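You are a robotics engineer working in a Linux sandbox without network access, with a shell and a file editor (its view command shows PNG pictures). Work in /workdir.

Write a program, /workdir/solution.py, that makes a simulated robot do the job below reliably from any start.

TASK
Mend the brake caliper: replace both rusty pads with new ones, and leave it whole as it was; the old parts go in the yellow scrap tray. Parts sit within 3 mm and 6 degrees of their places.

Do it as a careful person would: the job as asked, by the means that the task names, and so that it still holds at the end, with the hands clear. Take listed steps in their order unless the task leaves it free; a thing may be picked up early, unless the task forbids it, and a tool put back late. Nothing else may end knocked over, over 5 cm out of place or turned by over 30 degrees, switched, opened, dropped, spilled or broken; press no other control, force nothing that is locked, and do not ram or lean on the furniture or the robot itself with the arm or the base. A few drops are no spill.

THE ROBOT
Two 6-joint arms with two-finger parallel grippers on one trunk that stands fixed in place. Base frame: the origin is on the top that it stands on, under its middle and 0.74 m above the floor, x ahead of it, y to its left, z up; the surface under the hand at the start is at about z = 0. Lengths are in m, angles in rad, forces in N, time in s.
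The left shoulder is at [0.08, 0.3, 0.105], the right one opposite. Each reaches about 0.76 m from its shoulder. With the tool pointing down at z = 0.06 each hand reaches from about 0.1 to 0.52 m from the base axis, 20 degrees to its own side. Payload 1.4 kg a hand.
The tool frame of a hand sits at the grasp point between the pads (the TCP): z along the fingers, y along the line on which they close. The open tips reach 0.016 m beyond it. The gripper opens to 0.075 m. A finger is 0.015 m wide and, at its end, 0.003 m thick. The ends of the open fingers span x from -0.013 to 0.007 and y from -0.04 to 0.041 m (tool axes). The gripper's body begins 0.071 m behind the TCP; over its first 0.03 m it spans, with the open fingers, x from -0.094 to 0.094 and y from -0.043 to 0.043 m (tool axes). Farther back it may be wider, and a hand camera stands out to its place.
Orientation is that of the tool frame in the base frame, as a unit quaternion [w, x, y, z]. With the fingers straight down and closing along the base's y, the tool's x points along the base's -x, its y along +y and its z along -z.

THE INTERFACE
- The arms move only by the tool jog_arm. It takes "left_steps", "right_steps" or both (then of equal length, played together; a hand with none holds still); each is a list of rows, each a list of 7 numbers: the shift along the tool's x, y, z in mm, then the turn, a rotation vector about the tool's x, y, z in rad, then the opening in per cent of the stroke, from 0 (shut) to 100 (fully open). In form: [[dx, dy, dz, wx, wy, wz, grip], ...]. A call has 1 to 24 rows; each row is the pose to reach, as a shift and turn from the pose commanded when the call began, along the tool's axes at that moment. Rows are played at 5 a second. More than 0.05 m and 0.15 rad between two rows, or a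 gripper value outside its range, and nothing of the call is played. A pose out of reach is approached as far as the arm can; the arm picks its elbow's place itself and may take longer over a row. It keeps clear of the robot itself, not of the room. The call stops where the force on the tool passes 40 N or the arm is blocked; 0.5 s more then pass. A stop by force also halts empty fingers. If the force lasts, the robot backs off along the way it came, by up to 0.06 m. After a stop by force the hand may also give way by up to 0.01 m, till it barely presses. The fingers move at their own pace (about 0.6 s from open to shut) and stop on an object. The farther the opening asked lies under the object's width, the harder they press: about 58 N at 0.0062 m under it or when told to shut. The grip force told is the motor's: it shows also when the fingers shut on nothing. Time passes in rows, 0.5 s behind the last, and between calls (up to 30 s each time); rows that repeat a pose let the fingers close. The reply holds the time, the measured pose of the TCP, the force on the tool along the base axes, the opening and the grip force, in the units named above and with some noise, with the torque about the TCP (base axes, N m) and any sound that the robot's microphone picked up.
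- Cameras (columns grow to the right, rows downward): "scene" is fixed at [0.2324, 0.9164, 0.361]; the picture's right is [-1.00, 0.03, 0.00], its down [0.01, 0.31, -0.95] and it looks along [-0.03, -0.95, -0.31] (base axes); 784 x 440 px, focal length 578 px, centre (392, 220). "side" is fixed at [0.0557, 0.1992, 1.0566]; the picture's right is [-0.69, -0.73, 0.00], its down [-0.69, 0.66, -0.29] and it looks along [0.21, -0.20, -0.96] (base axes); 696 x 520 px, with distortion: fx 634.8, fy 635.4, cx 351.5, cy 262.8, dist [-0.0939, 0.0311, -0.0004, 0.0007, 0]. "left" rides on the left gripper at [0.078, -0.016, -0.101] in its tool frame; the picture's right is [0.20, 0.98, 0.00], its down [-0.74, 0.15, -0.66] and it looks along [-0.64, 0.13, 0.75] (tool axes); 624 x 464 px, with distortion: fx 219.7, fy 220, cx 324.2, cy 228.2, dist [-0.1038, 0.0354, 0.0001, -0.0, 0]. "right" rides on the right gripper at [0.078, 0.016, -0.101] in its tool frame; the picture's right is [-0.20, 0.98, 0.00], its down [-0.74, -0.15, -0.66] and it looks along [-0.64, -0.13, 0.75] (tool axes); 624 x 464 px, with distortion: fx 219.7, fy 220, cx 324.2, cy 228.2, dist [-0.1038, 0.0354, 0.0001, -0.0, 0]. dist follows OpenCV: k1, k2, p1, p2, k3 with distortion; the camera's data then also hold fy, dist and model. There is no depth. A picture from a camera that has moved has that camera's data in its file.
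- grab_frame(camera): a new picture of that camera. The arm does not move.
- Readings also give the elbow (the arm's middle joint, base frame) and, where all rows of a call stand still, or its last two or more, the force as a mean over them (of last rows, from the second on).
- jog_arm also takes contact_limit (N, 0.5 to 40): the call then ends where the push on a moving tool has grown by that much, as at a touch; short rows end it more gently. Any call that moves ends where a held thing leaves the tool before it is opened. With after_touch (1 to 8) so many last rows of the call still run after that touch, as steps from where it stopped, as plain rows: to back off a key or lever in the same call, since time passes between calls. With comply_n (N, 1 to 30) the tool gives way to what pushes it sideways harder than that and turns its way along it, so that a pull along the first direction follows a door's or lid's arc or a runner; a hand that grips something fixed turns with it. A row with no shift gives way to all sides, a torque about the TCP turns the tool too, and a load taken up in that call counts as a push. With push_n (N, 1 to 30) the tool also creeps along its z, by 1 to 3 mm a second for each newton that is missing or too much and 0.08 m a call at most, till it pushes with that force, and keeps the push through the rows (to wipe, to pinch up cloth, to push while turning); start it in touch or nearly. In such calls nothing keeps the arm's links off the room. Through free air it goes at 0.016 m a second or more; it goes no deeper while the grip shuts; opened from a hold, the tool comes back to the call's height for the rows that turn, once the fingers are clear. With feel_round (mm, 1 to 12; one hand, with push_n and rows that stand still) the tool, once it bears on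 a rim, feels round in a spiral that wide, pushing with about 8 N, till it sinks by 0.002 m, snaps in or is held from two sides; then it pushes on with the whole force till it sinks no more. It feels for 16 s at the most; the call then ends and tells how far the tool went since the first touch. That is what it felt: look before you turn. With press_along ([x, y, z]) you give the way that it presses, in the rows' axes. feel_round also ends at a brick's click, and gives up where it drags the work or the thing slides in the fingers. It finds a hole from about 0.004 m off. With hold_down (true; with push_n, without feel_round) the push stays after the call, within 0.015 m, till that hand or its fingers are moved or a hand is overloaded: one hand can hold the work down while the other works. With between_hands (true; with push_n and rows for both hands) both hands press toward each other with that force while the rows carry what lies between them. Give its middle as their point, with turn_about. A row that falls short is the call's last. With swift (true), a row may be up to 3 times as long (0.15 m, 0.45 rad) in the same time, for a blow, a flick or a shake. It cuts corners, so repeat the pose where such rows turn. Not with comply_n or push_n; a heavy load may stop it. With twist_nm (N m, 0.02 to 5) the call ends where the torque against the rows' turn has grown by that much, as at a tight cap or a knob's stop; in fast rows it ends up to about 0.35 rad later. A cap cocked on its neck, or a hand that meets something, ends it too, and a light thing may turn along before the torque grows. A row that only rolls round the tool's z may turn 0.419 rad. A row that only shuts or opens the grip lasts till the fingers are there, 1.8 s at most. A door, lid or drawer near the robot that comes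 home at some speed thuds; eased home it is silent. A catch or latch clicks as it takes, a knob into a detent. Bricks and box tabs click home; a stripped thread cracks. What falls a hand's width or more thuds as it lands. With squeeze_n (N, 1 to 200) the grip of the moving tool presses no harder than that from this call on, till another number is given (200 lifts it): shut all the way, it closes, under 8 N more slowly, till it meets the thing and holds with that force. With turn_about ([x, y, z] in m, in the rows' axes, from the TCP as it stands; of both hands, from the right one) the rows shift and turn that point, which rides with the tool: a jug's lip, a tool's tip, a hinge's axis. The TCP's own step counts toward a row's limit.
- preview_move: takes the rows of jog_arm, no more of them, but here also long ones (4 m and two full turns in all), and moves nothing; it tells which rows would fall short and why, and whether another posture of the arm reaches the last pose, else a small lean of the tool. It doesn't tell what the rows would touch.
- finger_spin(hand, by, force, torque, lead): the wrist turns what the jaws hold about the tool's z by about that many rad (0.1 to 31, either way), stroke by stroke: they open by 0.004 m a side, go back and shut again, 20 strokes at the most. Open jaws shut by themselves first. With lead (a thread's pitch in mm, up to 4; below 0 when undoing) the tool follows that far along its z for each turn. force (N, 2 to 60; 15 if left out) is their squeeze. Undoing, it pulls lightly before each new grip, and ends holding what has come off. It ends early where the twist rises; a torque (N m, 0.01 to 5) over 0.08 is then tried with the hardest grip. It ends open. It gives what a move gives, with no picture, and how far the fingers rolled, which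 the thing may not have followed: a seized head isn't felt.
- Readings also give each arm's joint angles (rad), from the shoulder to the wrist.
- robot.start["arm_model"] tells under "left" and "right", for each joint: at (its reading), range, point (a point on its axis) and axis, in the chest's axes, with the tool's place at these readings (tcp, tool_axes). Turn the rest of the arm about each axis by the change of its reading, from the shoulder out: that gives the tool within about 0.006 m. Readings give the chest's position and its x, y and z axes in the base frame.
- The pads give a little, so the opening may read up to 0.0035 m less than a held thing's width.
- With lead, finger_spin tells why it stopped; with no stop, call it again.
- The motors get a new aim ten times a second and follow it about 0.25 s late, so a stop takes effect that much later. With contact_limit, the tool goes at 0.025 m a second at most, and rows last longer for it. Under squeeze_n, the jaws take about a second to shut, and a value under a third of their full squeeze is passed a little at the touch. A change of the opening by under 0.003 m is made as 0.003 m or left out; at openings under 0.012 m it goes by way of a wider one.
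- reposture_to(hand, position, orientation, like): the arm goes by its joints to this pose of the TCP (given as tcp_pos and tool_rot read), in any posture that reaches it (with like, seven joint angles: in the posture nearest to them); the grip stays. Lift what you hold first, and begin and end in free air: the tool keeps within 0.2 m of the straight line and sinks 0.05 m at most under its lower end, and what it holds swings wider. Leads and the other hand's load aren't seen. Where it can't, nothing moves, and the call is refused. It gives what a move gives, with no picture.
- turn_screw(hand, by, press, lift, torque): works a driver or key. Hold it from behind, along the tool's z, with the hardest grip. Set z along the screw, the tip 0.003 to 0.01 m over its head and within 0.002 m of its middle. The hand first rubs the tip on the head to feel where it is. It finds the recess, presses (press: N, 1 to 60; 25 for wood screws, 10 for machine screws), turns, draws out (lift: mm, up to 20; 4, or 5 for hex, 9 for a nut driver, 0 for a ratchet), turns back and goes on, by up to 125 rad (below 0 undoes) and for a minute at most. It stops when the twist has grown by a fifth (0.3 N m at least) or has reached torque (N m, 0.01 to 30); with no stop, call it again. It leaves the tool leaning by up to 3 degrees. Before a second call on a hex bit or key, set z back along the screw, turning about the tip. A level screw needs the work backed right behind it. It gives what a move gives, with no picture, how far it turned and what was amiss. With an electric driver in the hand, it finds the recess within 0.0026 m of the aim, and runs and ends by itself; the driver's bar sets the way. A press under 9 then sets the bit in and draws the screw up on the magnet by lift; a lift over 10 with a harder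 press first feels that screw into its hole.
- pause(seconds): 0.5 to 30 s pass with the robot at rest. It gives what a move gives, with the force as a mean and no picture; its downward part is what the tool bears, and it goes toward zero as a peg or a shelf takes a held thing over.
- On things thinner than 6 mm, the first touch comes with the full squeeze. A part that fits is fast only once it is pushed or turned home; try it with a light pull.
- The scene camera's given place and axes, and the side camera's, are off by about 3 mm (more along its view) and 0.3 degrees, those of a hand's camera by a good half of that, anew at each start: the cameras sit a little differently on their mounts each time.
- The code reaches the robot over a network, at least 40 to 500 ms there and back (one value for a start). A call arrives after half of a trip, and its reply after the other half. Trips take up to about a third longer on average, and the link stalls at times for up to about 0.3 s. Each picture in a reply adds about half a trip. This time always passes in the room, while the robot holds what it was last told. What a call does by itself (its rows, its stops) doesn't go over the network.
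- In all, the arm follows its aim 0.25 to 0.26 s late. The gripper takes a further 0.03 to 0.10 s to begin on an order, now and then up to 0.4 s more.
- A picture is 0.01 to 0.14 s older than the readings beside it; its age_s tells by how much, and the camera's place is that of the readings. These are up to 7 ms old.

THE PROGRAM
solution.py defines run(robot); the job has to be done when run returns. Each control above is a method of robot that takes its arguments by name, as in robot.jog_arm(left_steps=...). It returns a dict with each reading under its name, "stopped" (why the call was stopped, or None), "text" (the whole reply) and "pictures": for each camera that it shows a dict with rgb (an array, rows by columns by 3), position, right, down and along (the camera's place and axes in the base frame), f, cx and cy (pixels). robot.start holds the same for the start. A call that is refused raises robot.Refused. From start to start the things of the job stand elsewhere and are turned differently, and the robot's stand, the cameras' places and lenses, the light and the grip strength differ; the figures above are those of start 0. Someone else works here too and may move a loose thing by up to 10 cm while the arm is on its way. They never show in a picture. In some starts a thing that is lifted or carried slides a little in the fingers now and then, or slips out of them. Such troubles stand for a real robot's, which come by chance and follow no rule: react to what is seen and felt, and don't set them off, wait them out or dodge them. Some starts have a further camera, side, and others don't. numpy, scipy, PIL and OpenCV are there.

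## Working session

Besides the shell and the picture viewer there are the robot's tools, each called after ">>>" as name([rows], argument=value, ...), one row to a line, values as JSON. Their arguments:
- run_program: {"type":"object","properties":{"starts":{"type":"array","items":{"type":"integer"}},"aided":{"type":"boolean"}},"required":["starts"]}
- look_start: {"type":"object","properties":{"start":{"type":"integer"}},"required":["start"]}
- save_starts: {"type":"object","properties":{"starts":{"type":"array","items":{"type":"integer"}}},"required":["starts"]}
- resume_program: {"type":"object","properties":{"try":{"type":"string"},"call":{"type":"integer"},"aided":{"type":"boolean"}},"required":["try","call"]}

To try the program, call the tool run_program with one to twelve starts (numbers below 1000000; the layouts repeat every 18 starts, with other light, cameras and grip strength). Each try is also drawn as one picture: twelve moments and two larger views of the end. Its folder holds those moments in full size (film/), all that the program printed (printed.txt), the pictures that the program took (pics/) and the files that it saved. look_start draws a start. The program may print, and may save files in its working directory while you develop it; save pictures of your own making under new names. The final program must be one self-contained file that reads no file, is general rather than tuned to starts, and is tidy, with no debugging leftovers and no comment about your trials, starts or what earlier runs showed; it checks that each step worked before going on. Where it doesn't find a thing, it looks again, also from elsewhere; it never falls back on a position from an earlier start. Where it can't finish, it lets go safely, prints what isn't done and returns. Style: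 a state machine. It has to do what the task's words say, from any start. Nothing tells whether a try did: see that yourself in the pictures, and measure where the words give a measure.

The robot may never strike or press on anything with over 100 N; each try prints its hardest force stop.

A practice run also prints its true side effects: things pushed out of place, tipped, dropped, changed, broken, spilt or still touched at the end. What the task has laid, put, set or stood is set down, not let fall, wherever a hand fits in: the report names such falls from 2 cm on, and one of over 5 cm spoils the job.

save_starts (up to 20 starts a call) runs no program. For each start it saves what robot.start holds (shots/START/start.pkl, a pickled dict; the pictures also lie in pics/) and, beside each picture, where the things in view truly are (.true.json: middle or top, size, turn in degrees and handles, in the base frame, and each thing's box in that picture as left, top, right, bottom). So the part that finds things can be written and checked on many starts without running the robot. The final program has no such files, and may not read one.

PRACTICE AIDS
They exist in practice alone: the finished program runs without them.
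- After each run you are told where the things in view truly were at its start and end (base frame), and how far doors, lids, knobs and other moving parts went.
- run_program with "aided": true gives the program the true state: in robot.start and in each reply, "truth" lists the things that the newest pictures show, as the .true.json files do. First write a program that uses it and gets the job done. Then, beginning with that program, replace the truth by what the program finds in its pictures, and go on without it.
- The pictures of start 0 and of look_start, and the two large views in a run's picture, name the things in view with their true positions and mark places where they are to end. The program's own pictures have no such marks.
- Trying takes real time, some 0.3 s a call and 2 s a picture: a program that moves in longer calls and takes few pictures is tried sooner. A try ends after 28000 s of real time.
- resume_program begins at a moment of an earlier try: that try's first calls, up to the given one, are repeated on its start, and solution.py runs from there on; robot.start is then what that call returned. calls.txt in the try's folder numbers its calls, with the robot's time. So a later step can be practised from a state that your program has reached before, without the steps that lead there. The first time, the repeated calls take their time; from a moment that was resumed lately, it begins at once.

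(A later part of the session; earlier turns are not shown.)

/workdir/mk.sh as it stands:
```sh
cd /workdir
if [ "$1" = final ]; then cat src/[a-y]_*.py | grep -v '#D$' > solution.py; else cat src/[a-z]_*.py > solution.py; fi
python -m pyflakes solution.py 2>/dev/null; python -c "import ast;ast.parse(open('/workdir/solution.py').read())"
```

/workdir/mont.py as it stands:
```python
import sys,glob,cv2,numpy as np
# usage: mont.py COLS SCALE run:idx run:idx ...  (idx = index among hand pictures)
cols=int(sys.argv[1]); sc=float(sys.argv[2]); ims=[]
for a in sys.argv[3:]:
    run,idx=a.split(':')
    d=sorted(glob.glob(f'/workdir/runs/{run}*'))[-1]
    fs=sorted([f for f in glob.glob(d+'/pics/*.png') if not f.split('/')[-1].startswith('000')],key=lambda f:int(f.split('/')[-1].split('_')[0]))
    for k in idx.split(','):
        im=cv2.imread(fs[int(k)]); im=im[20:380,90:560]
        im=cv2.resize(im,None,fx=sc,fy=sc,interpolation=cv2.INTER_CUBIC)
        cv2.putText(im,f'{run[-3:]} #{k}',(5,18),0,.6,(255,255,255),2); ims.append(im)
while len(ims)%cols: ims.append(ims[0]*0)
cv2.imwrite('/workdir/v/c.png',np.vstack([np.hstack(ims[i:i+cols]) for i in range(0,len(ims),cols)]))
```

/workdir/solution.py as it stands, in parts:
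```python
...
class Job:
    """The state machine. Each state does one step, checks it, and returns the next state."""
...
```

View /workdir/v/c.png

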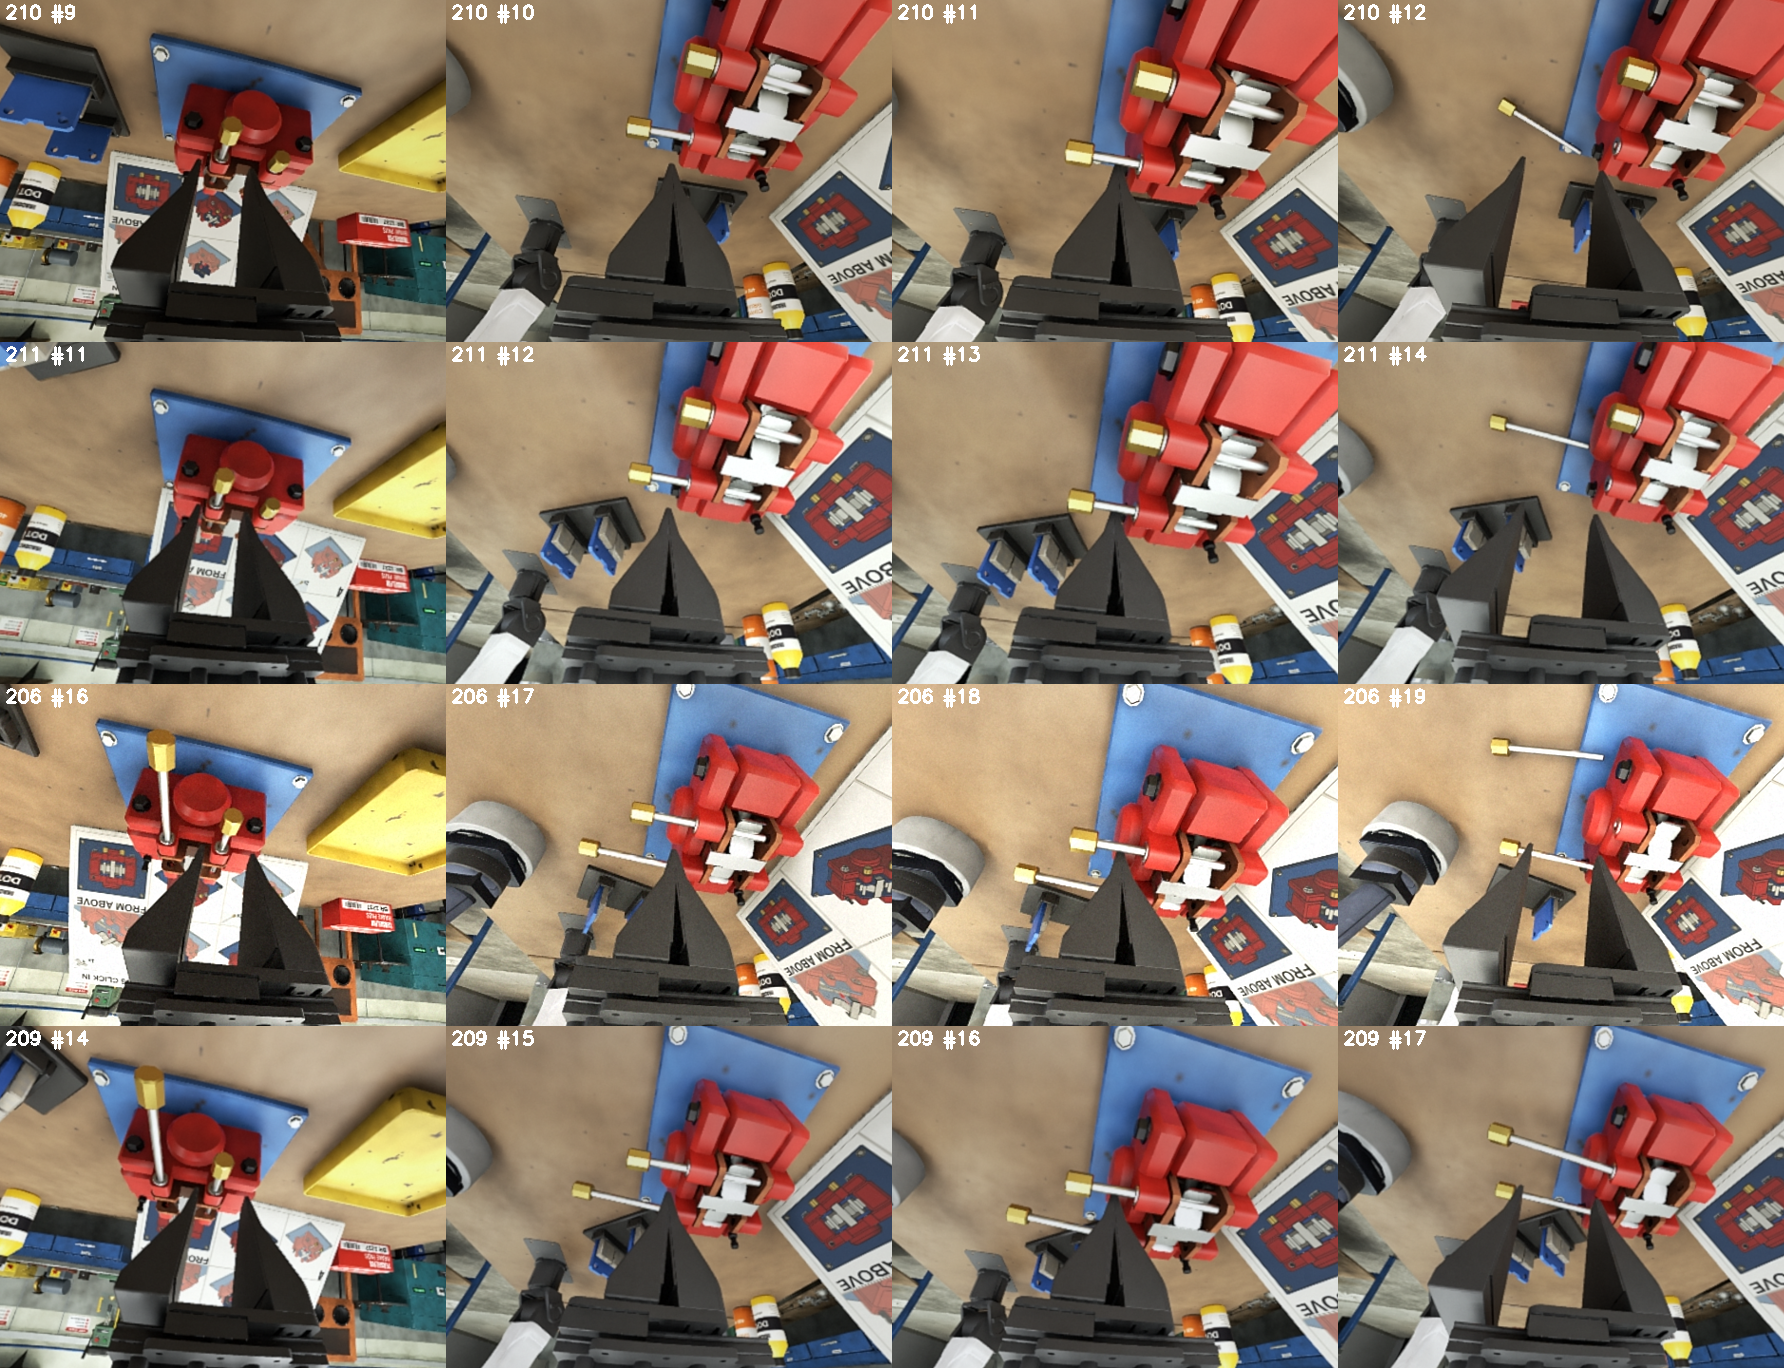

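```bash
cd /workdir && cp solution.py final_v9.py && sh mk.sh && cat >> solution.py <<'EOF'


_choose = Job.choose
def choose(self):
    if all(p.place == 'parked' for p in self.pins.values()) or any(p.place == 'lost' for p in self.pins.values()): return None
    return _choose(self)
Job.choose = choose
EOF
echo ok
```

```text
ok
```

>>> run_program(starts=[210,211,206,209], aided=true)

```text
start 210: the program ran to its end; ended at 141 s after 122 calls; force stops 0; side effects: none; picture: runs/039_start210/film.png
truly, at the start (base frame, m): new blue pad middle [0.296, -0.149, 0.043], turned -90.0 degrees; new blue pad middle [0.366, -0.149, 0.043], turned -90.0 degrees; pad spring middle [0.31, 0.05, 0.087], turned -90.0 degrees; pad pin middle [0.302, 0.074, 0.087], turned -90.0 degrees; pad pin middle [0.302, 0.026, 0.087], turned -90.0 degrees; rusty pad middle [0.296, 0.05, 0.063], turned -90.0 degrees; rusty pad middle [0.324, 0.05, 0.063], turned 90.0 degrees; scrap top [0.27, 0.305, 0.004], turned -90.0 degrees; yellow scrap tray middle [0.27, 0.305, 0.014], turned -90.0 degrees; pad holder middle [0.331, -0.149, 0.013], turned -90.0 degrees; brake fluid bottle middle [0.63, -0.37, 0.088], turned -90.0 degrees; copper grease can middle [0.62, -0.47, 0.108], turned -105.0 degrees; leaflet middle [0.574, 0.051, 0.133], turned -92.0 degrees; brake pad box middle [0.62, 0.54, 0.038], turned -86.0 degrees
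truly, at the end (base frame, m): new blue pad middle [0.296, -0.149, 0.043], turned -90.0 degrees; new blue pad middle [0.366, -0.149, 0.043], turned -90.0 degrees; pad spring middle [0.31, 0.05, 0.087], turned -90.0 degrees; pad pin middle [0.23, 0.074, 0.083], turned -90.0 degrees; pad pin middle [0.231, 0.027, 0.084], turned -90.0 degrees; rusty pad middle [0.296, 0.05, 0.063], turned -90.0 degrees; rusty pad middle [0.324, 0.05, 0.063], turned 90.0 degrees; scrap top [0.27, 0.305, 0.004], turned -90.0 degrees; pad holder middle [0.331, -0.149, 0.013], turned -90.0 degrees; yellow scrap tray middle [0.27, 0.305, 0.014], turned -90.0 degrees; leaflet middle [0.574, 0.051, 0.133], turned -92.0 degrees; copper grease can middle [0.62, -0.47, 0.108], turned -105.0 degrees

start 211: the program ran to its end; ended at 99 s after 77 calls; force stops 0; side effects: none; picture: runs/039_start211/film.png
truly, at the start (base frame, m): new blue pad middle [0.185, -0.102, 0.043], turned -67.0 degrees; new blue pad middle [0.249, -0.075, 0.043], turned -67.0 degrees; pad spring middle [0.36, 0.1, 0.087], turned -90.0 degrees; pad pin middle [0.352, 0.124, 0.087], turned -90.0 degrees; pad pin middle [0.352, 0.076, 0.087], turned -90.0 degrees; rusty pad middle [0.346, 0.1, 0.063], turned -90.0 degrees; rusty pad middle [0.374, 0.1, 0.063], turned 90.0 degrees; scrap top [0.32, 0.355, 0.004], turned -90.0 degrees; yellow scrap tray middle [0.32, 0.355, 0.014], turned -90.0 degrees; leaflet middle [0.572, 0.194, 0.133], turned -96.0 degrees; brake fluid bottle middle [0.68, -0.32, 0.088], turned -90.0 degrees; copper grease can middle [0.67, -0.42, 0.108], turned -105.0 degrees; pad holder middle [0.217, -0.089, 0.013], turned -67.0 degrees; brake pad box middle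 [0.67, 0.59, 0.038], turned -86.0 degrees; engine oil bottle middle [0.67, -0.65, 0.112], turned -82.0 degrees
truly, at the end (base frame, m): new blue pad middle [0.185, -0.102, 0.043], turned -67.0 degrees; new blue pad middle [0.249, -0.075, 0.043], turned -67.0 degrees; pad spring middle [0.36, 0.1, 0.087], turned -90.0 degrees; pad pin middle [0.352, 0.124, 0.087], turned -90.0 degrees; pad pin middle [0.251, 0.031, 0.005], turned -164.0 degrees; rusty pad middle [0.346, 0.1, 0.063], turned -90.0 degrees; rusty pad middle [0.374, 0.1, 0.063], turned 90.0 degrees; scrap top [0.32, 0.355, 0.004], turned -90.0 degrees; pad holder middle [0.217, -0.089, 0.013], turned -67.0 degrees; leaflet middle [0.572, 0.194, 0.133], turned -96.0 degrees; yellow scrap tray middle [0.32, 0.355, 0.014], turned -90.0 degrees
Trouble: the pin is not where it was.

start 206: the program ran to its end; ended at 156 s after 127 calls; force stops 0; side effects: none; picture: runs/039_start206/film.png
truly, at the start (base frame, m): new blue pad middle [0.125, -0.088, 0.043], turned -108.0 degrees; new blue pad middle [0.192, -0.11, 0.043], turned -108.0 degrees; pad spring middle [0.26, 0.1, 0.087], turned -90.0 degrees; pad pin middle [0.252, 0.124, 0.087], turned -90.0 degrees; pad pin middle [0.252, 0.076, 0.087], turned -90.0 degrees; rusty pad middle [0.246, 0.1, 0.063], turned -90.0 degrees; rusty pad middle [0.274, 0.1, 0.063], turned 90.0 degrees; scrap top [0.22, 0.355, 0.004], turned -90.0 degrees; yellow scrap tray middle [0.22, 0.355, 0.014], turned -90.0 degrees; brake fluid bottle middle [0.58, -0.32, 0.088], turned -90.0 degrees; copper grease can middle [0.57, -0.42, 0.108], turned -105.0 degrees; leaflet middle [0.471, 0.099, 0.133], turned -88.0 degrees; pad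 holder middle [0.159, -0.099, 0.013], turned -108.0 degrees; engine oil bottle middle [0.57, -0.65, 0.112], turned -82.0 degrees; brake pad box middle [0.57, 0.59, 0.038], turned -86.0 degrees
truly, at the end (base frame, m): new blue pad middle [0.125, -0.088, 0.043], turned -108.0 degrees; new blue pad middle [0.192, -0.11, 0.043], turned -108.0 degrees; pad spring middle [0.26, 0.1, 0.087], turned -90.0 degrees; pad pin middle [0.181, 0.125, 0.084], turned -90.0 degrees; pad pin middle [0.181, 0.077, 0.084], turned -90.0 degrees; rusty pad middle [0.246, 0.1, 0.063], turned -90.0 degrees; rusty pad middle [0.274, 0.1, 0.063], turned 90.0 degrees; scrap top [0.22, 0.355, 0.004], turned -90.0 degrees; pad holder middle [0.159, -0.099, 0.013], turned -108.0 degrees; yellow scrap tray middle [0.22, 0.355, 0.014], turned -90.0 degrees; leaflet middle [0.471, 0.099, 0.133], turned -88.0 degrees; copper grease can middle [0.57, -0.42, 0.108], turned -105.0 degrees; engine oil bottle middle [0.57, -0.65, 0.112], turned -82.0 degrees; brake fluid bottle middle [0.58, -0.32, 0.088], turned -90.0 degrees

start 209: the program ran to its end; ended at 159 s after 117 calls; force stops 0; side effects: none; picture: runs/039_start209/film.png
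truly, at the start (base frame, m): new blue pad middle [0.202, -0.158, 0.043], turned -52.0 degrees; new blue pad middle [0.258, -0.115, 0.043], turned -52.0 degrees; pad spring middle [0.31, 0.05, 0.087], turned -90.0 degrees; pad pin middle [0.302, 0.074, 0.087], turned -90.0 degrees; pad pin middle [0.302, 0.026, 0.087], turned -90.0 degrees; rusty pad middle [0.296, 0.05, 0.063], turned -90.0 degrees; rusty pad middle [0.324, 0.05, 0.063], turned 90.0 degrees; scrap top [0.27, 0.305, 0.004], turned -90.0 degrees; yellow scrap tray middle [0.27, 0.305, 0.014], turned -90.0 degrees; leaflet middle [0.545, 0.166, 0.133], turned -96.0 degrees; brake fluid bottle middle [0.63, -0.37, 0.088], turned -90.0 degrees; pad holder middle [0.23, -0.136, 0.013], turned -52.0 degrees; copper grease can middle [0.62, -0.47, 0.108], turned -105.0 degrees; brake pad box middle [0.62, 0.54, 0.038], turned -86.0 degrees
truly, at the end (base frame, m): new blue pad middle [0.202, -0.158, 0.043], turned -52.0 degrees; new blue pad middle [0.258, -0.115, 0.043], turned -52.0 degrees; pad spring middle [0.31, 0.05, 0.087], turned -90.0 degrees; pad pin middle [0.231, 0.075, 0.084], turned -90.0 degrees; pad pin middle [0.23, 0.026, 0.083], turned -87.0 degrees; rusty pad middle [0.296, 0.05, 0.063], turned -90.0 degrees; rusty pad middle [0.324, 0.05, 0.063], turned 90.0 degrees; scrap top [0.27, 0.305, 0.004], turned -90.0 degrees; pad holder middle [0.23, -0.136, 0.013], turned -52.0 degrees; yellow scrap tray middle [0.27, 0.305, 0.014], turned -90.0 degrees; leaflet middle [0.545, 0.166, 0.133], turned -96.0 degrees; copper grease can middle [0.62, -0.47, 0.108], turned -105.0 degrees
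```

```bash
cd /workdir && grep -A32 "== pry_pin" runs/039_start211/out.txt | cut -c1-200; for s in 210 206 209; do echo "=== $s"; grep -E "pry|drawn" runs/039_start$s/out.txt | cut -c1-200; done
```

```text
== pry_pin pin -1 73.4
  #12 n18 caliper q0.76 n599 l0.78 [-0.8 -0.6 0.8 -0.1 0.1 0.1] 
  #12 n19 pin q0.76 n229 l0.72 [-0.2 -0.0 0.1 0.0 0.1 0.0] 
  #13 n20 caliper q0.75 n525 l0.84 [-0.3 -0.1 0.5 -0.0 0.1 0.0] 
  #13 n21 pin q0.79 n207 l0.86 [-0.0 0.1 -0.1 0.0 -0.1 -0.0] 
  pry 26 w17.4 [-0.9 -1.6 0.3 -0.4 0.2 -0.1] [0.5, -1.4, 2.8] 0.1  [(27, 0, 87, 0.0, 1)]
  pry 31 w21.4 [-1.0 -2.3 0.5 -0.4 0.5 -0.4] [1.2, -1.7, 1.4] 0.0  [(31, 0, 87, 0.0, 1)]
  pry 36 w26.2 [-1.0 -2.1 0.5 -0.6 0.6 -0.5] [1.0, -1.1, 0.7] 0.2  [(36, 0, 87, 0.0, 0)]
  pry 41 w31.3 [-0.6 -1.7 0.6 -0.6 0.3 -0.3] [1.0, -3.1, 0.8] 0.1  [(41, 0, 87, 0.0, 1)]
  pry 46 w37.6 [-1.2 -1.6 0.8 -0.5 0.9 -0.4] [0.6, -1.1, 2.0] 0.1  [(47, 0, 87, 0.0, 0)]
  pry 51 w42.6 [-1.3 -1.3 0.6 -0.3 0.9 -0.6] [-0.2, -0.6, 1.6] 0.0 pop [(52, 0, 86, 0.0, 3)]
  pry 56 w47.3 [-1.3 -1.1 0.5 -0.7 0.6 -0.2] [2.8, -2.9, 3.9] 0.0  [(56, 0, 85, 0.0, 3)]
  pry 61 w52.9 [-1.3 -1.5 1.1 -0.6 0.7 -0.4] [1.1, -2.3, 3.4] 0.0  [(61, 1, 85, -1.0, 3)]
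  pry 66 w56.5 [-1.6 -2.2 1.2 -0.7 0.8 -0.6] [2.6, -2.1, 5.5] 0.2  [(65, 1, 85, 0.0, 3)]
  pry 70 w62.6 [-2.2 -1.0 0.3 -0.3 1.1 -0.2] [0.6, -0.5, 2.1] 0.1  []
== check_parked pin -1 98.7
  #14 n22 caliper q0.82 n745 l0.81 [-0.6 -1.3 0.5 -0.1 -0.0 -0.2] 
  #14 n23 pin q0.05 n18 l0.05 [-0.0 -0.7 0.7 -0.0 0.4 0.4] BAD
TROUBLE the pin is not where it was [([-8, 24, 87], -90.0, 90), ([-109, -69, 5], -164.0, 87)]
== regroup pin -1 98.7
cpu 17.18 clock 98.7
=== 210
drawn 26.49 [(28, 0, 87, 0.0, 0)]
== pry_pin pin -1 66.3
  pry 28 w18.9 [-0.7 -0.7 1.7 -0.5 0.3 -0.1] [-0.7, -2.1, 1.4] 0.0  [(28, 0, 87, -1.0, 0)]
  pry 32 w22.9 [-1.1 -1.5 1.7 -0.6 0.4 -0.2] [1.2, -1.7, 0.8] 0.0  [(32, 0, 87, -1.0, 0)]
  pry 37 w26.9 [-1.0 -1.6 1.7 -0.7 0.5 -0.1] [-0.8, 0.9, -1.2] 0.0  [(36, 0, 87, -1.0, 0)]
  pry 42 w32.1 [-0.4 -1.4 1.8 -0.6 0.4 -0.1] [-0.6, 1.3, -1.5] 0.0  [(41, 0, 87, -1.0, 0)]
  pry 47 w38.4 [-1.5 -1.4 2.1 -0.7 0.4 -0.1] [1.5, -1.9, -0.6] 0.0  [(47, 1, 87, -1.0, 0)]
  pry 51 w43.5 [-1.3 -1.4 2.1 -0.5 0.4 -0.2] [1.2, -2.5, 0.1] 0.1 pop [(52, 0, 86, 0.0, 3)]
  pry 56 w47.9 [-1.7 -1.8 2.5 -0.8 0.6 -0.4] [-0.2, -2.0, 1.5] 0.0  [(56, 0, 85, 0.0, 3)]
  pry 61 w52.7 [-1.3 -1.4 2.8 -0.6 0.8 -0.1] [0.6, -1.7, 3.7] 0.1  [(60, 0, 85, 0.0, 3)]
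  pry 66 w57.3 [-1.0 -1.0 2.5 -0.6 0.8 -0.2] [0.4, -3.0, 5.4] 0.1  [(65, 1, 85, 0.0, 3)]
  pry 70 w62.3 [-1.4 -1.4 2.3 -0.7 0.7 -0.2] [0.0, -1.7, 0.7] 0.0  [(71, 1, 84, 0.0, 5)]
drawn 70.95 [(71, 1, 84, 0.0, 5)]
drawn 27.81 [(28, 0, 87, 0.0, 0)]
== pry_pin pin 1 115.9
  pry 28 w18.9 [-1.0 -1.3 -0.1 -0.9 0.6 -0.1] [0.1, -3.4, 1.1] 0.0  [(28, 0, 87, 0.0, 1)]
  pry 33 w23.5 [-1.5 -1.8 -0.1 -0.8 0.7 -0.2] [1.0, -1.6, 0.5] 0.2  [(33, 0, 87, 0.0, 0)]
  pry 37 w28.1 [-1.3 -1.5 -0.2 -1.2 0.7 -0.4] [1.2, -1.5, 2.2] 0.2  [(37, 0, 87, -1.0, 0)]
  pry 42 w33.4 [-1.7 -1.4 -0.4 -0.8 0.6 -0.2] [0.5, -1.5, 3.0] 0.1  [(43, 0, 87, -1.0, 1)]
  pry 47 w38.0 [-1.6 -1.4 -0.2 -1.2 0.6 -0.6] [1.1, -2.3, 3.7] 0.0  [(47, 1, 87, -1.0, 1)]
  pry 52 w43.9 [-2.1 -1.3 0.1 -1.0 0.7 -0.3] [1.3, -2.5, 2.2] 0.2 pop [(53, 0, 85, 0.0, 3)]
  pry 56 w48.4 [-2.3 -2.0 -0.1 -1.0 0.8 -0.5] [-0.1, -0.3, 0.4] 0.1  [(57, 0, 85, 0.0, 3)]
  pry 61 w53.1 [-2.6 -2.2 0.1 -0.9 0.8 -0.3] [0.1, -0.8, 3.0] 0.0  [(61, 0, 85, 0.0, 3)]
  pry 66 w57.5 [-2.4 -2.3 0.1 -1.1 0.9 -0.2] [0.9, -2.6, 4.2] 0.0  [(66, 0, 85, 0.0, 3)]
  pry 70 w62.4 [-2.2 -1.7 -0.3 -0.6 0.5 -0.5] [-0.5, -2.2, 2.9] 0.0  [(72, 0, 83, 0.0, 5)]
drawn 71.27 [(72, 0, 83, 0.0, 5)]
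=== 206
drawn 27.21 [(27, 0, 87, 0.0, 0)]
== pry_pin pin -1 75.8
  pry 27 w17.9 [-0.7 -1.3 0.4 -0.3 0.1 0.2] [-0.8, -2.4, 4.3] 0.2  [(27, 0, 87, 0.0, 1)]
  pry 31 w21.3 [-0.5 -1.3 0.6 -0.7 0.4 -0.2] [0.6, -1.7, 3.4] 0.0  [(31, 0, 87, 0.0, 0)]
  pry 36 w25.8 [-0.3 -1.6 0.6 -0.8 0.3 -0.3] [0.8, -0.8, 3.6] 0.2  [(35, 0, 87, 0.0, 1)]
  pry 41 w30.4 [-0.3 -1.5 0.4 -0.7 0.6 -0.4] [-0.2, -2.1, 6.3] 0.0  [(40, 0, 87, -1.0, 0)]
  pry 46 w37.6 [-0.9 -1.5 0.6 -0.5 0.4 -0.1] [0.1, -1.3, 5.5] 0.1  [(47, 0, 87, 0.0, 0)]
  pry 51 w42.5 [-1.4 -1.6 -0.6 -0.9 0.7 -0.4] [1.4, -1.7, 2.9] 0.0 pop [(52, 1, 86, -1.0, 3)]
  pry 56 w47.3 [-1.7 -2.0 -0.7 -0.9 0.5 -0.1] [1.2, -2.4, 2.2] 0.1  [(56, 0, 85, 0.0, 3)]
  pry 61 w53.2 [-2.1 -1.7 -0.6 -0.9 0.9 -0.3] [0.5, -1.0, 2.4] 0.0  [(68, 1, 84, 0.0, 4)]
  pry 66 w57.1 [-1.5 -1.5 -0.6 -0.9 0.6 -0.3] [-0.7, -2.3, 2.0] 0.1  [(68, 1, 84, 0.0, 4)]
  pry 70 w62.1 [-1.8 -1.5 -0.7 -0.8 0.7 -0.5] [1.8, -1.6, 2.4] 0.0  [(71, 1, 84, 0.0, 4)]
drawn 70.98 [(71, 1, 84, 0.0, 4)]
drawn 29.49 [(29, 0, 87, 0.0, 0)]
== pry_pin pin 1 129.0
  pry 30 w20.6 [-0.3 -1.2 0.6 -1.0 0.5 -0.2] [-0.8, -2.4, 2.4] 0.1  [(30, 0, 87, 0.0, 1)]
  pry 34 w24.8 [-0.9 -1.9 0.5 -0.8 0.5 -0.3] [0.4, -1.7, 4.5] 0.1  [(34, 0, 87, 0.0, 1)]
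  pry 39 w29.1 [-0.7 -2.0 0.6 -0.8 0.5 -0.2] [0.4, -2.1, 0.9] 0.0  [(38, 0, 87, 0.0, 1)]
  pry 43 w34.3 [-1.2 -1.7 0.9 -0.8 0.4 -0.3] [0.4, -2.5, -0.9] 0.1  [(44, 0, 87, 0.0, 1)]
  pry 48 w38.9 [-1.4 -1.8 0.7 -1.1 0.6 -0.3] [0.7, -1.6, 4.2] 0.1  [(48, 0, 87, 0.0, 0)]
  pry 52 w44.9 [-1.4 -1.3 0.5 -1.2 0.7 -0.3] [-0.7, -0.1, -0.4] 0.0 pop [(55, 0, 85, 0.0, 3)]
  pry 57 w48.6 [-1.8 -2.1 0.5 -0.9 0.5 -0.3] [0.9, -1.1, 2.4] 0.1  [(57, 0, 85, 0.0, 3)]
  pry 61 w53.6 [-1.8 -1.7 0.4 -0.8 0.8 -0.5] [0.8, -1.5, 2.9] 0.0  [(62, 1, 85, 0.0, 3)]
  pry 66 w57.5 [-1.6 -2.0 0.6 -0.7 0.7 -0.3] [1.2, -1.3, 2.7] 0.1  [(66, 0, 85, 0.0, 3)]
  pry 70 w62.4 [-2.2 -1.8 0.1 -1.0 0.6 -0.3] [1.1, -2.0, 3.2] 0.0  [(71, 1, 84, 0.0, 5)]
drawn 70.69 [(71, 1, 84, 0.0, 5)]
=== 209
drawn 27.47 [(27, 0, 87, 0.0, 0)]
== pry_pin pin -1 74.2
  pry 27 w18.2 [-1.0 -2.3 0.7 -0.5 0.4 0.1] [0.5, -3.8, 4.0] 0.1  [(27, 0, 87, 0.0, 0)]
  pry 32 w22.0 [-0.9 -2.2 0.4 -1.1 0.4 0.0] [-0.6, -2.6, 5.9] 0.0  [(31, 0, 87, 0.0, 0)]
  pry 37 w27.4 [-0.8 -2.2 0.5 -1.3 0.6 -0.1] [0.2, -1.5, 5.3] 0.1  [(36, 0, 87, 0.0, 0)]
  pry 42 w31.5 [-0.8 -2.2 0.7 -0.8 0.2 -0.4] [0.9, -2.6, 3.3] 0.0  [(41, 0, 87, 0.0, 0)]
  pry 46 w37.6 [-1.2 -2.1 0.7 -0.8 0.5 -0.1] [-0.3, -2.7, 5.5] 0.1  [(47, 0, 87, 0.0, 0)]
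  pry 51 w42.6 [-1.7 -1.3 -0.2 -0.8 0.7 -0.3] [-0.1, -0.3, 2.6] 0.1 pop [(52, 0, 86, 0.0, 3)]
  pry 56 w47.5 [-2.0 -1.2 -0.5 -0.9 0.8 -0.1] [-1.0, 0.2, -0.1] 0.0  [(57, 0, 85, 0.0, 3)]
  pry 61 w52.4 [-2.0 -1.1 -0.8 -1.0 1.0 -0.3] [-0.1, -2.5, 4.4] 0.2  [(63, 1, 85, 0.0, 3)]
  pry 66 w57.4 [-2.0 -1.2 -0.9 -0.9 0.9 0.0] [-0.2, -1.8, 2.1] 0.1  [(72, 0, 83, 4.0, 5)]
  pry 70 w62.3 [-2.0 -1.1 -0.9 -0.6 0.9 -0.3] [0.5, -2.1, 2.6] 0.1  [(72, 0, 83, 4.0, 5)]
drawn 71.01 [(72, 0, 83, 3.0, 5)]
drawn 29.61 [(29, 0, 87, 0.0, 0)]
== pry_pin pin 1 131.2
  pry 30 w20.1 [-0.7 -0.8 -0.0 -0.2 0.2 0.2] [0.2, -2.7, 3.2] 0.0  [(30, 0, 87, -1.0, 1)]
  pry 34 w24.3 [-0.8 -0.8 -0.1 -0.8 0.4 -0.0] [0.3, -1.3, 6.4] 0.1  [(34, 0, 87, -1.0, 0)]
  pry 39 w29.6 [-1.6 -1.1 -0.2 -0.5 0.4 -0.0] [-0.3, -1.5, 5.8] 0.0  [(39, 0, 87, -1.0, 0)]
  pry 43 w35.0 [-1.5 -0.6 0.2 -0.9 0.7 -0.1] [0.5, -1.7, 6.0] 0.1  [(44, 1, 87, -1.0, 0)]
  pry 48 w39.1 [-1.5 -0.6 0.2 -0.6 0.7 -0.2] [0.0, -1.7, 7.1] 0.1  [(49, 1, 87, -1.0, 0)]
  pry 52 w44.1 [-1.9 -1.1 -0.2 -0.8 1.0 -0.3] [1.1, -1.6, 3.2] 0.0 pop [(55, 0, 85, 0.0, 3)]
  pry 57 w48.6 [-2.5 -1.4 -0.4 -0.9 1.0 -0.4] [0.3, -2.8, 7.4] 0.1  [(58, 0, 85, 0.0, 3)]
  pry 61 w53.6 [-2.1 -0.9 -0.7 -0.8 1.0 -0.6] [-0.7, -0.6, 2.4] 0.2  [(64, 0, 85, 0.0, 3)]
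  pry 66 w57.0 [-2.1 -1.4 -0.5 -1.0 0.8 -0.4] [-0.3, -1.9, 5.7] 0.0  [(66, 0, 85, 0.0, 3)]
  pry 70 w61.9 [-1.7 -1.4 -0.9 -0.7 0.8 -0.4] [-1.0, -0.6, 3.2] 0.0  [(71, 1, 84, 0.0, 5)]
drawn 70.37 [(71, 1, 84, 0.0, 5)]
```

```bash
cd /workdir && ls runs/038_start201/pics/*.png | wc -l; tail -75 runs/038_start201/calls.txt | tr '\n' ';'; python mont.py 3 1.3 038_start201:-6,-5,-4,-3,-2,-1
```

```text
84
410 512.9 s jog_arm;411 513.8 s jog_arm;412 514.8 s jog_arm;413 515.6 s jog_arm;414 516.4 s jog_arm;415 517.2 s jog_arm;416 518.1 s jog_arm;417 518.9 s jog_arm;418 519.7 s jog_arm;419 520.6 s jog_arm;420 521.4 s jog_arm;421 522.2 s jog_arm;422 523.1 s jog_arm;423 523.9 s jog_arm;424 524.7 s jog_arm;425 525.6 s jog_arm;426 527.2 s jog_arm;427 528.0 s jog_arm;428 529.5 s jog_arm;429 530.8 s jog_arm;430 530.9 s grab_frame;431 531.7 s preview_move;432 533.8 s jog_arm;433 533.9 s grab_frame;434 535.3 s jog_arm;435 536.6 s jog_arm;436 536.7 s grab_frame;437 539.3 s jog_arm;438 540.1 s jog_arm;439 541.5 s jog_arm;440 542.6 s jog_arm;441 543.4 s jog_arm;442 544.2 s jog_arm;443 545.1 s jog_arm;444 545.9 s jog_arm;445 546.7 s jog_arm;446 547.6 s jog_arm;447 548.4 s jog_arm;448 549.2 s jog_arm;449 550.1 s jog_arm;450 550.9 s jog_arm;451 551.7 s jog_arm;452 552.6 s jog_arm;453 553.5 s jog_arm;454 554.3 s jog_arm;455 555.2 s jog_arm;456 556.0 s jog_arm;457 556.8 s jog_arm;458 557.7 s jog_arm;459 558.5 s jog_arm;460 559.3 s jog_arm;461 560.2 s jog_arm;462 561.0 s jog_arm;463 561.8 s jog_arm;464 562.7 s jog_arm;465 563.5 s jog_arm;466 564.3 s jog_arm;467 565.2 s jog_arm;468 566.0 s jog_arm;469 566.8 s jog_arm;470 567.8 s jog_arm;471 568.6 s jog_arm;472 569.4 s jog_arm;473 570.3 s jog_arm;474 571.1 s jog_arm;475 571.9 s jog_arm;476 572.8 s jog_arm;477 573.6 s jog_arm;478 576.0 s jog_arm;479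 576.8 s jog_arm;480 578.3 s jog_arm;481 579.5 s jog_arm;482 579.6 s grab_frame;483 585.3 s jog_arm;484 586.1 s jog_arm;
```

View /workdir/v/c.png

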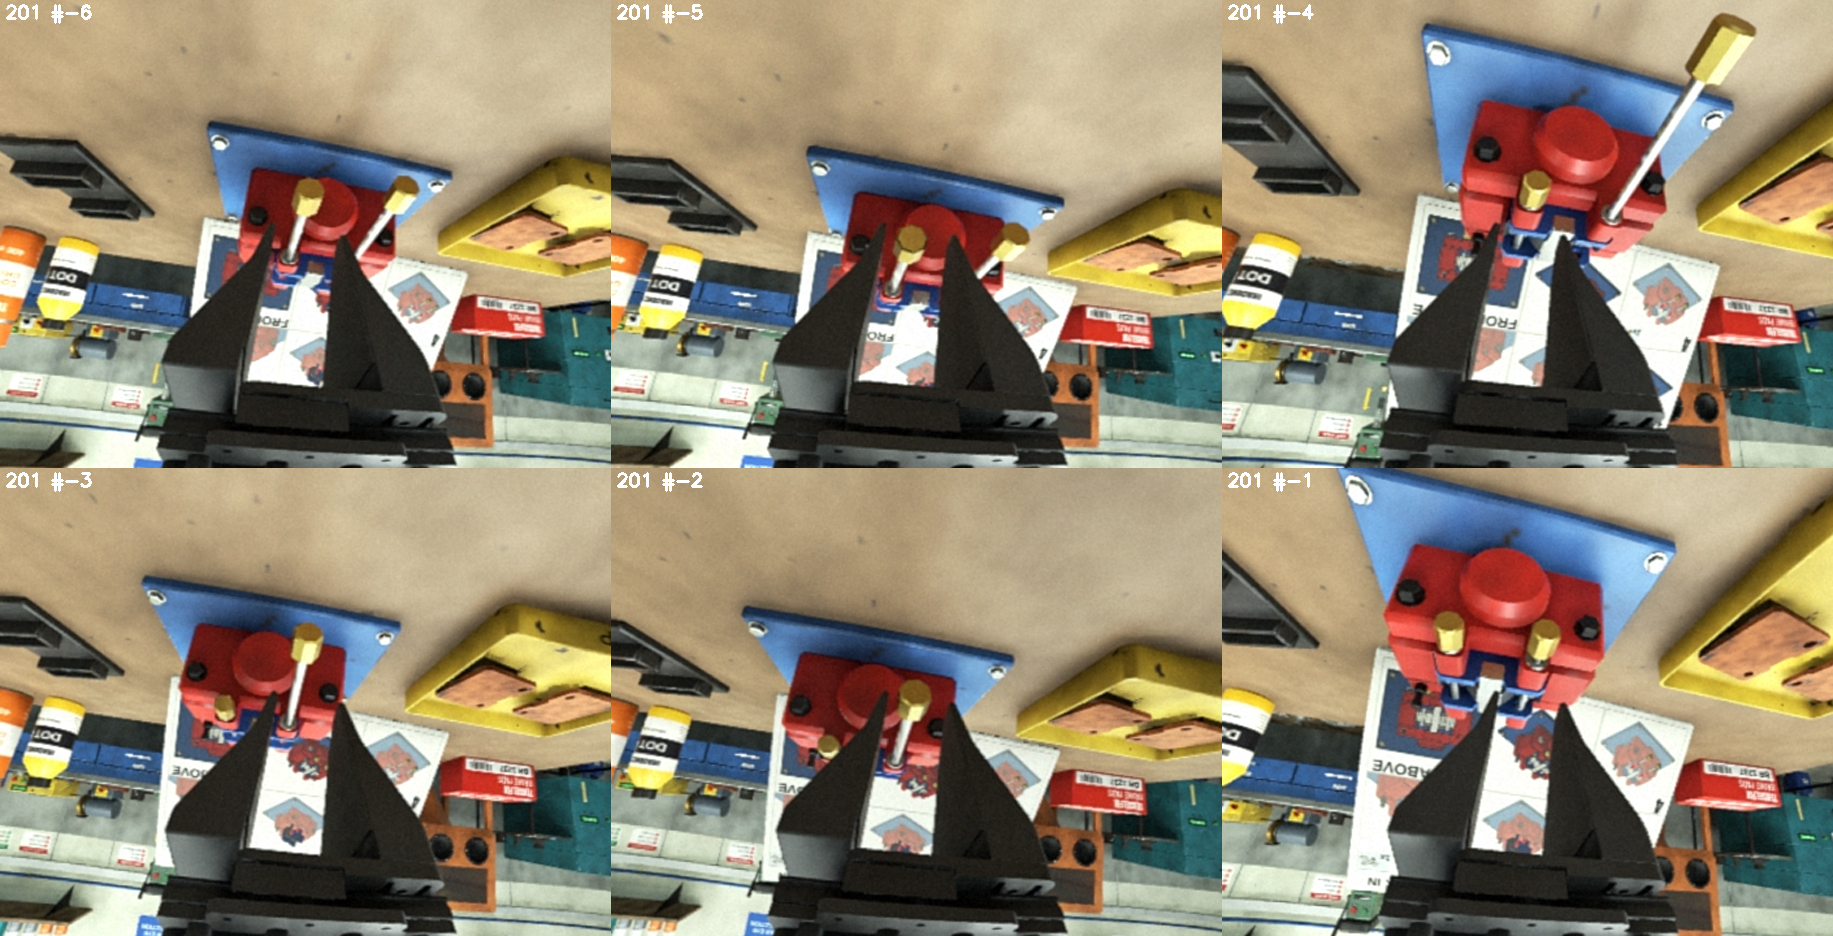

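```bash
cd /workdir && ls runs/038_start204/pics/*.png | wc -l; grep grab_frame runs/038_start204/calls.txt | tail -40 | tr '\n' ';'; python mont.py 4 0.95 038_start204:-33,-32,-31,-30,-29,-28,-27,-26,-25,-24,-2,-1
```

```text
86
220 295.3 s grab_frame;240 314.6 s grab_frame;246 332.4 s grab_frame;248 335.0 s grab_frame;250 337.1 s grab_frame;254 341.7 s grab_frame;258 349.9 s grab_frame;272 363.5 s grab_frame;278 377.1 s grab_frame;280 379.6 s grab_frame;282 382.7 s grab_frame;288 390.0 s grab_frame;292 398.3 s grab_frame;297 403.0 s grab_frame;300 405.6 s grab_frame;323 427.4 s grab_frame;328 432.9 s grab_frame;332 442.9 s grab_frame;336 453.1 s grab_frame;340 463.2 s grab_frame;344 473.5 s grab_frame;348 483.9 s grab_frame;352 494.2 s grab_frame;356 504.0 s grab_frame;360 513.6 s grab_frame;364 523.9 s grab_frame;368 534.2 s grab_frame;372 544.0 s grab_frame;376 554.1 s grab_frame;380 563.8 s grab_frame;384 573.3 s grab_frame;388 582.4 s grab_frame;392 591.9 s grab_frame;396 601.8 s grab_frame;400 611.6 s grab_frame;404 621.4 s grab_frame;408 630.9 s grab_frame;412 640.2 s grab_frame;416 649.9 s grab_frame;420 659.1 s grab_frame;
```

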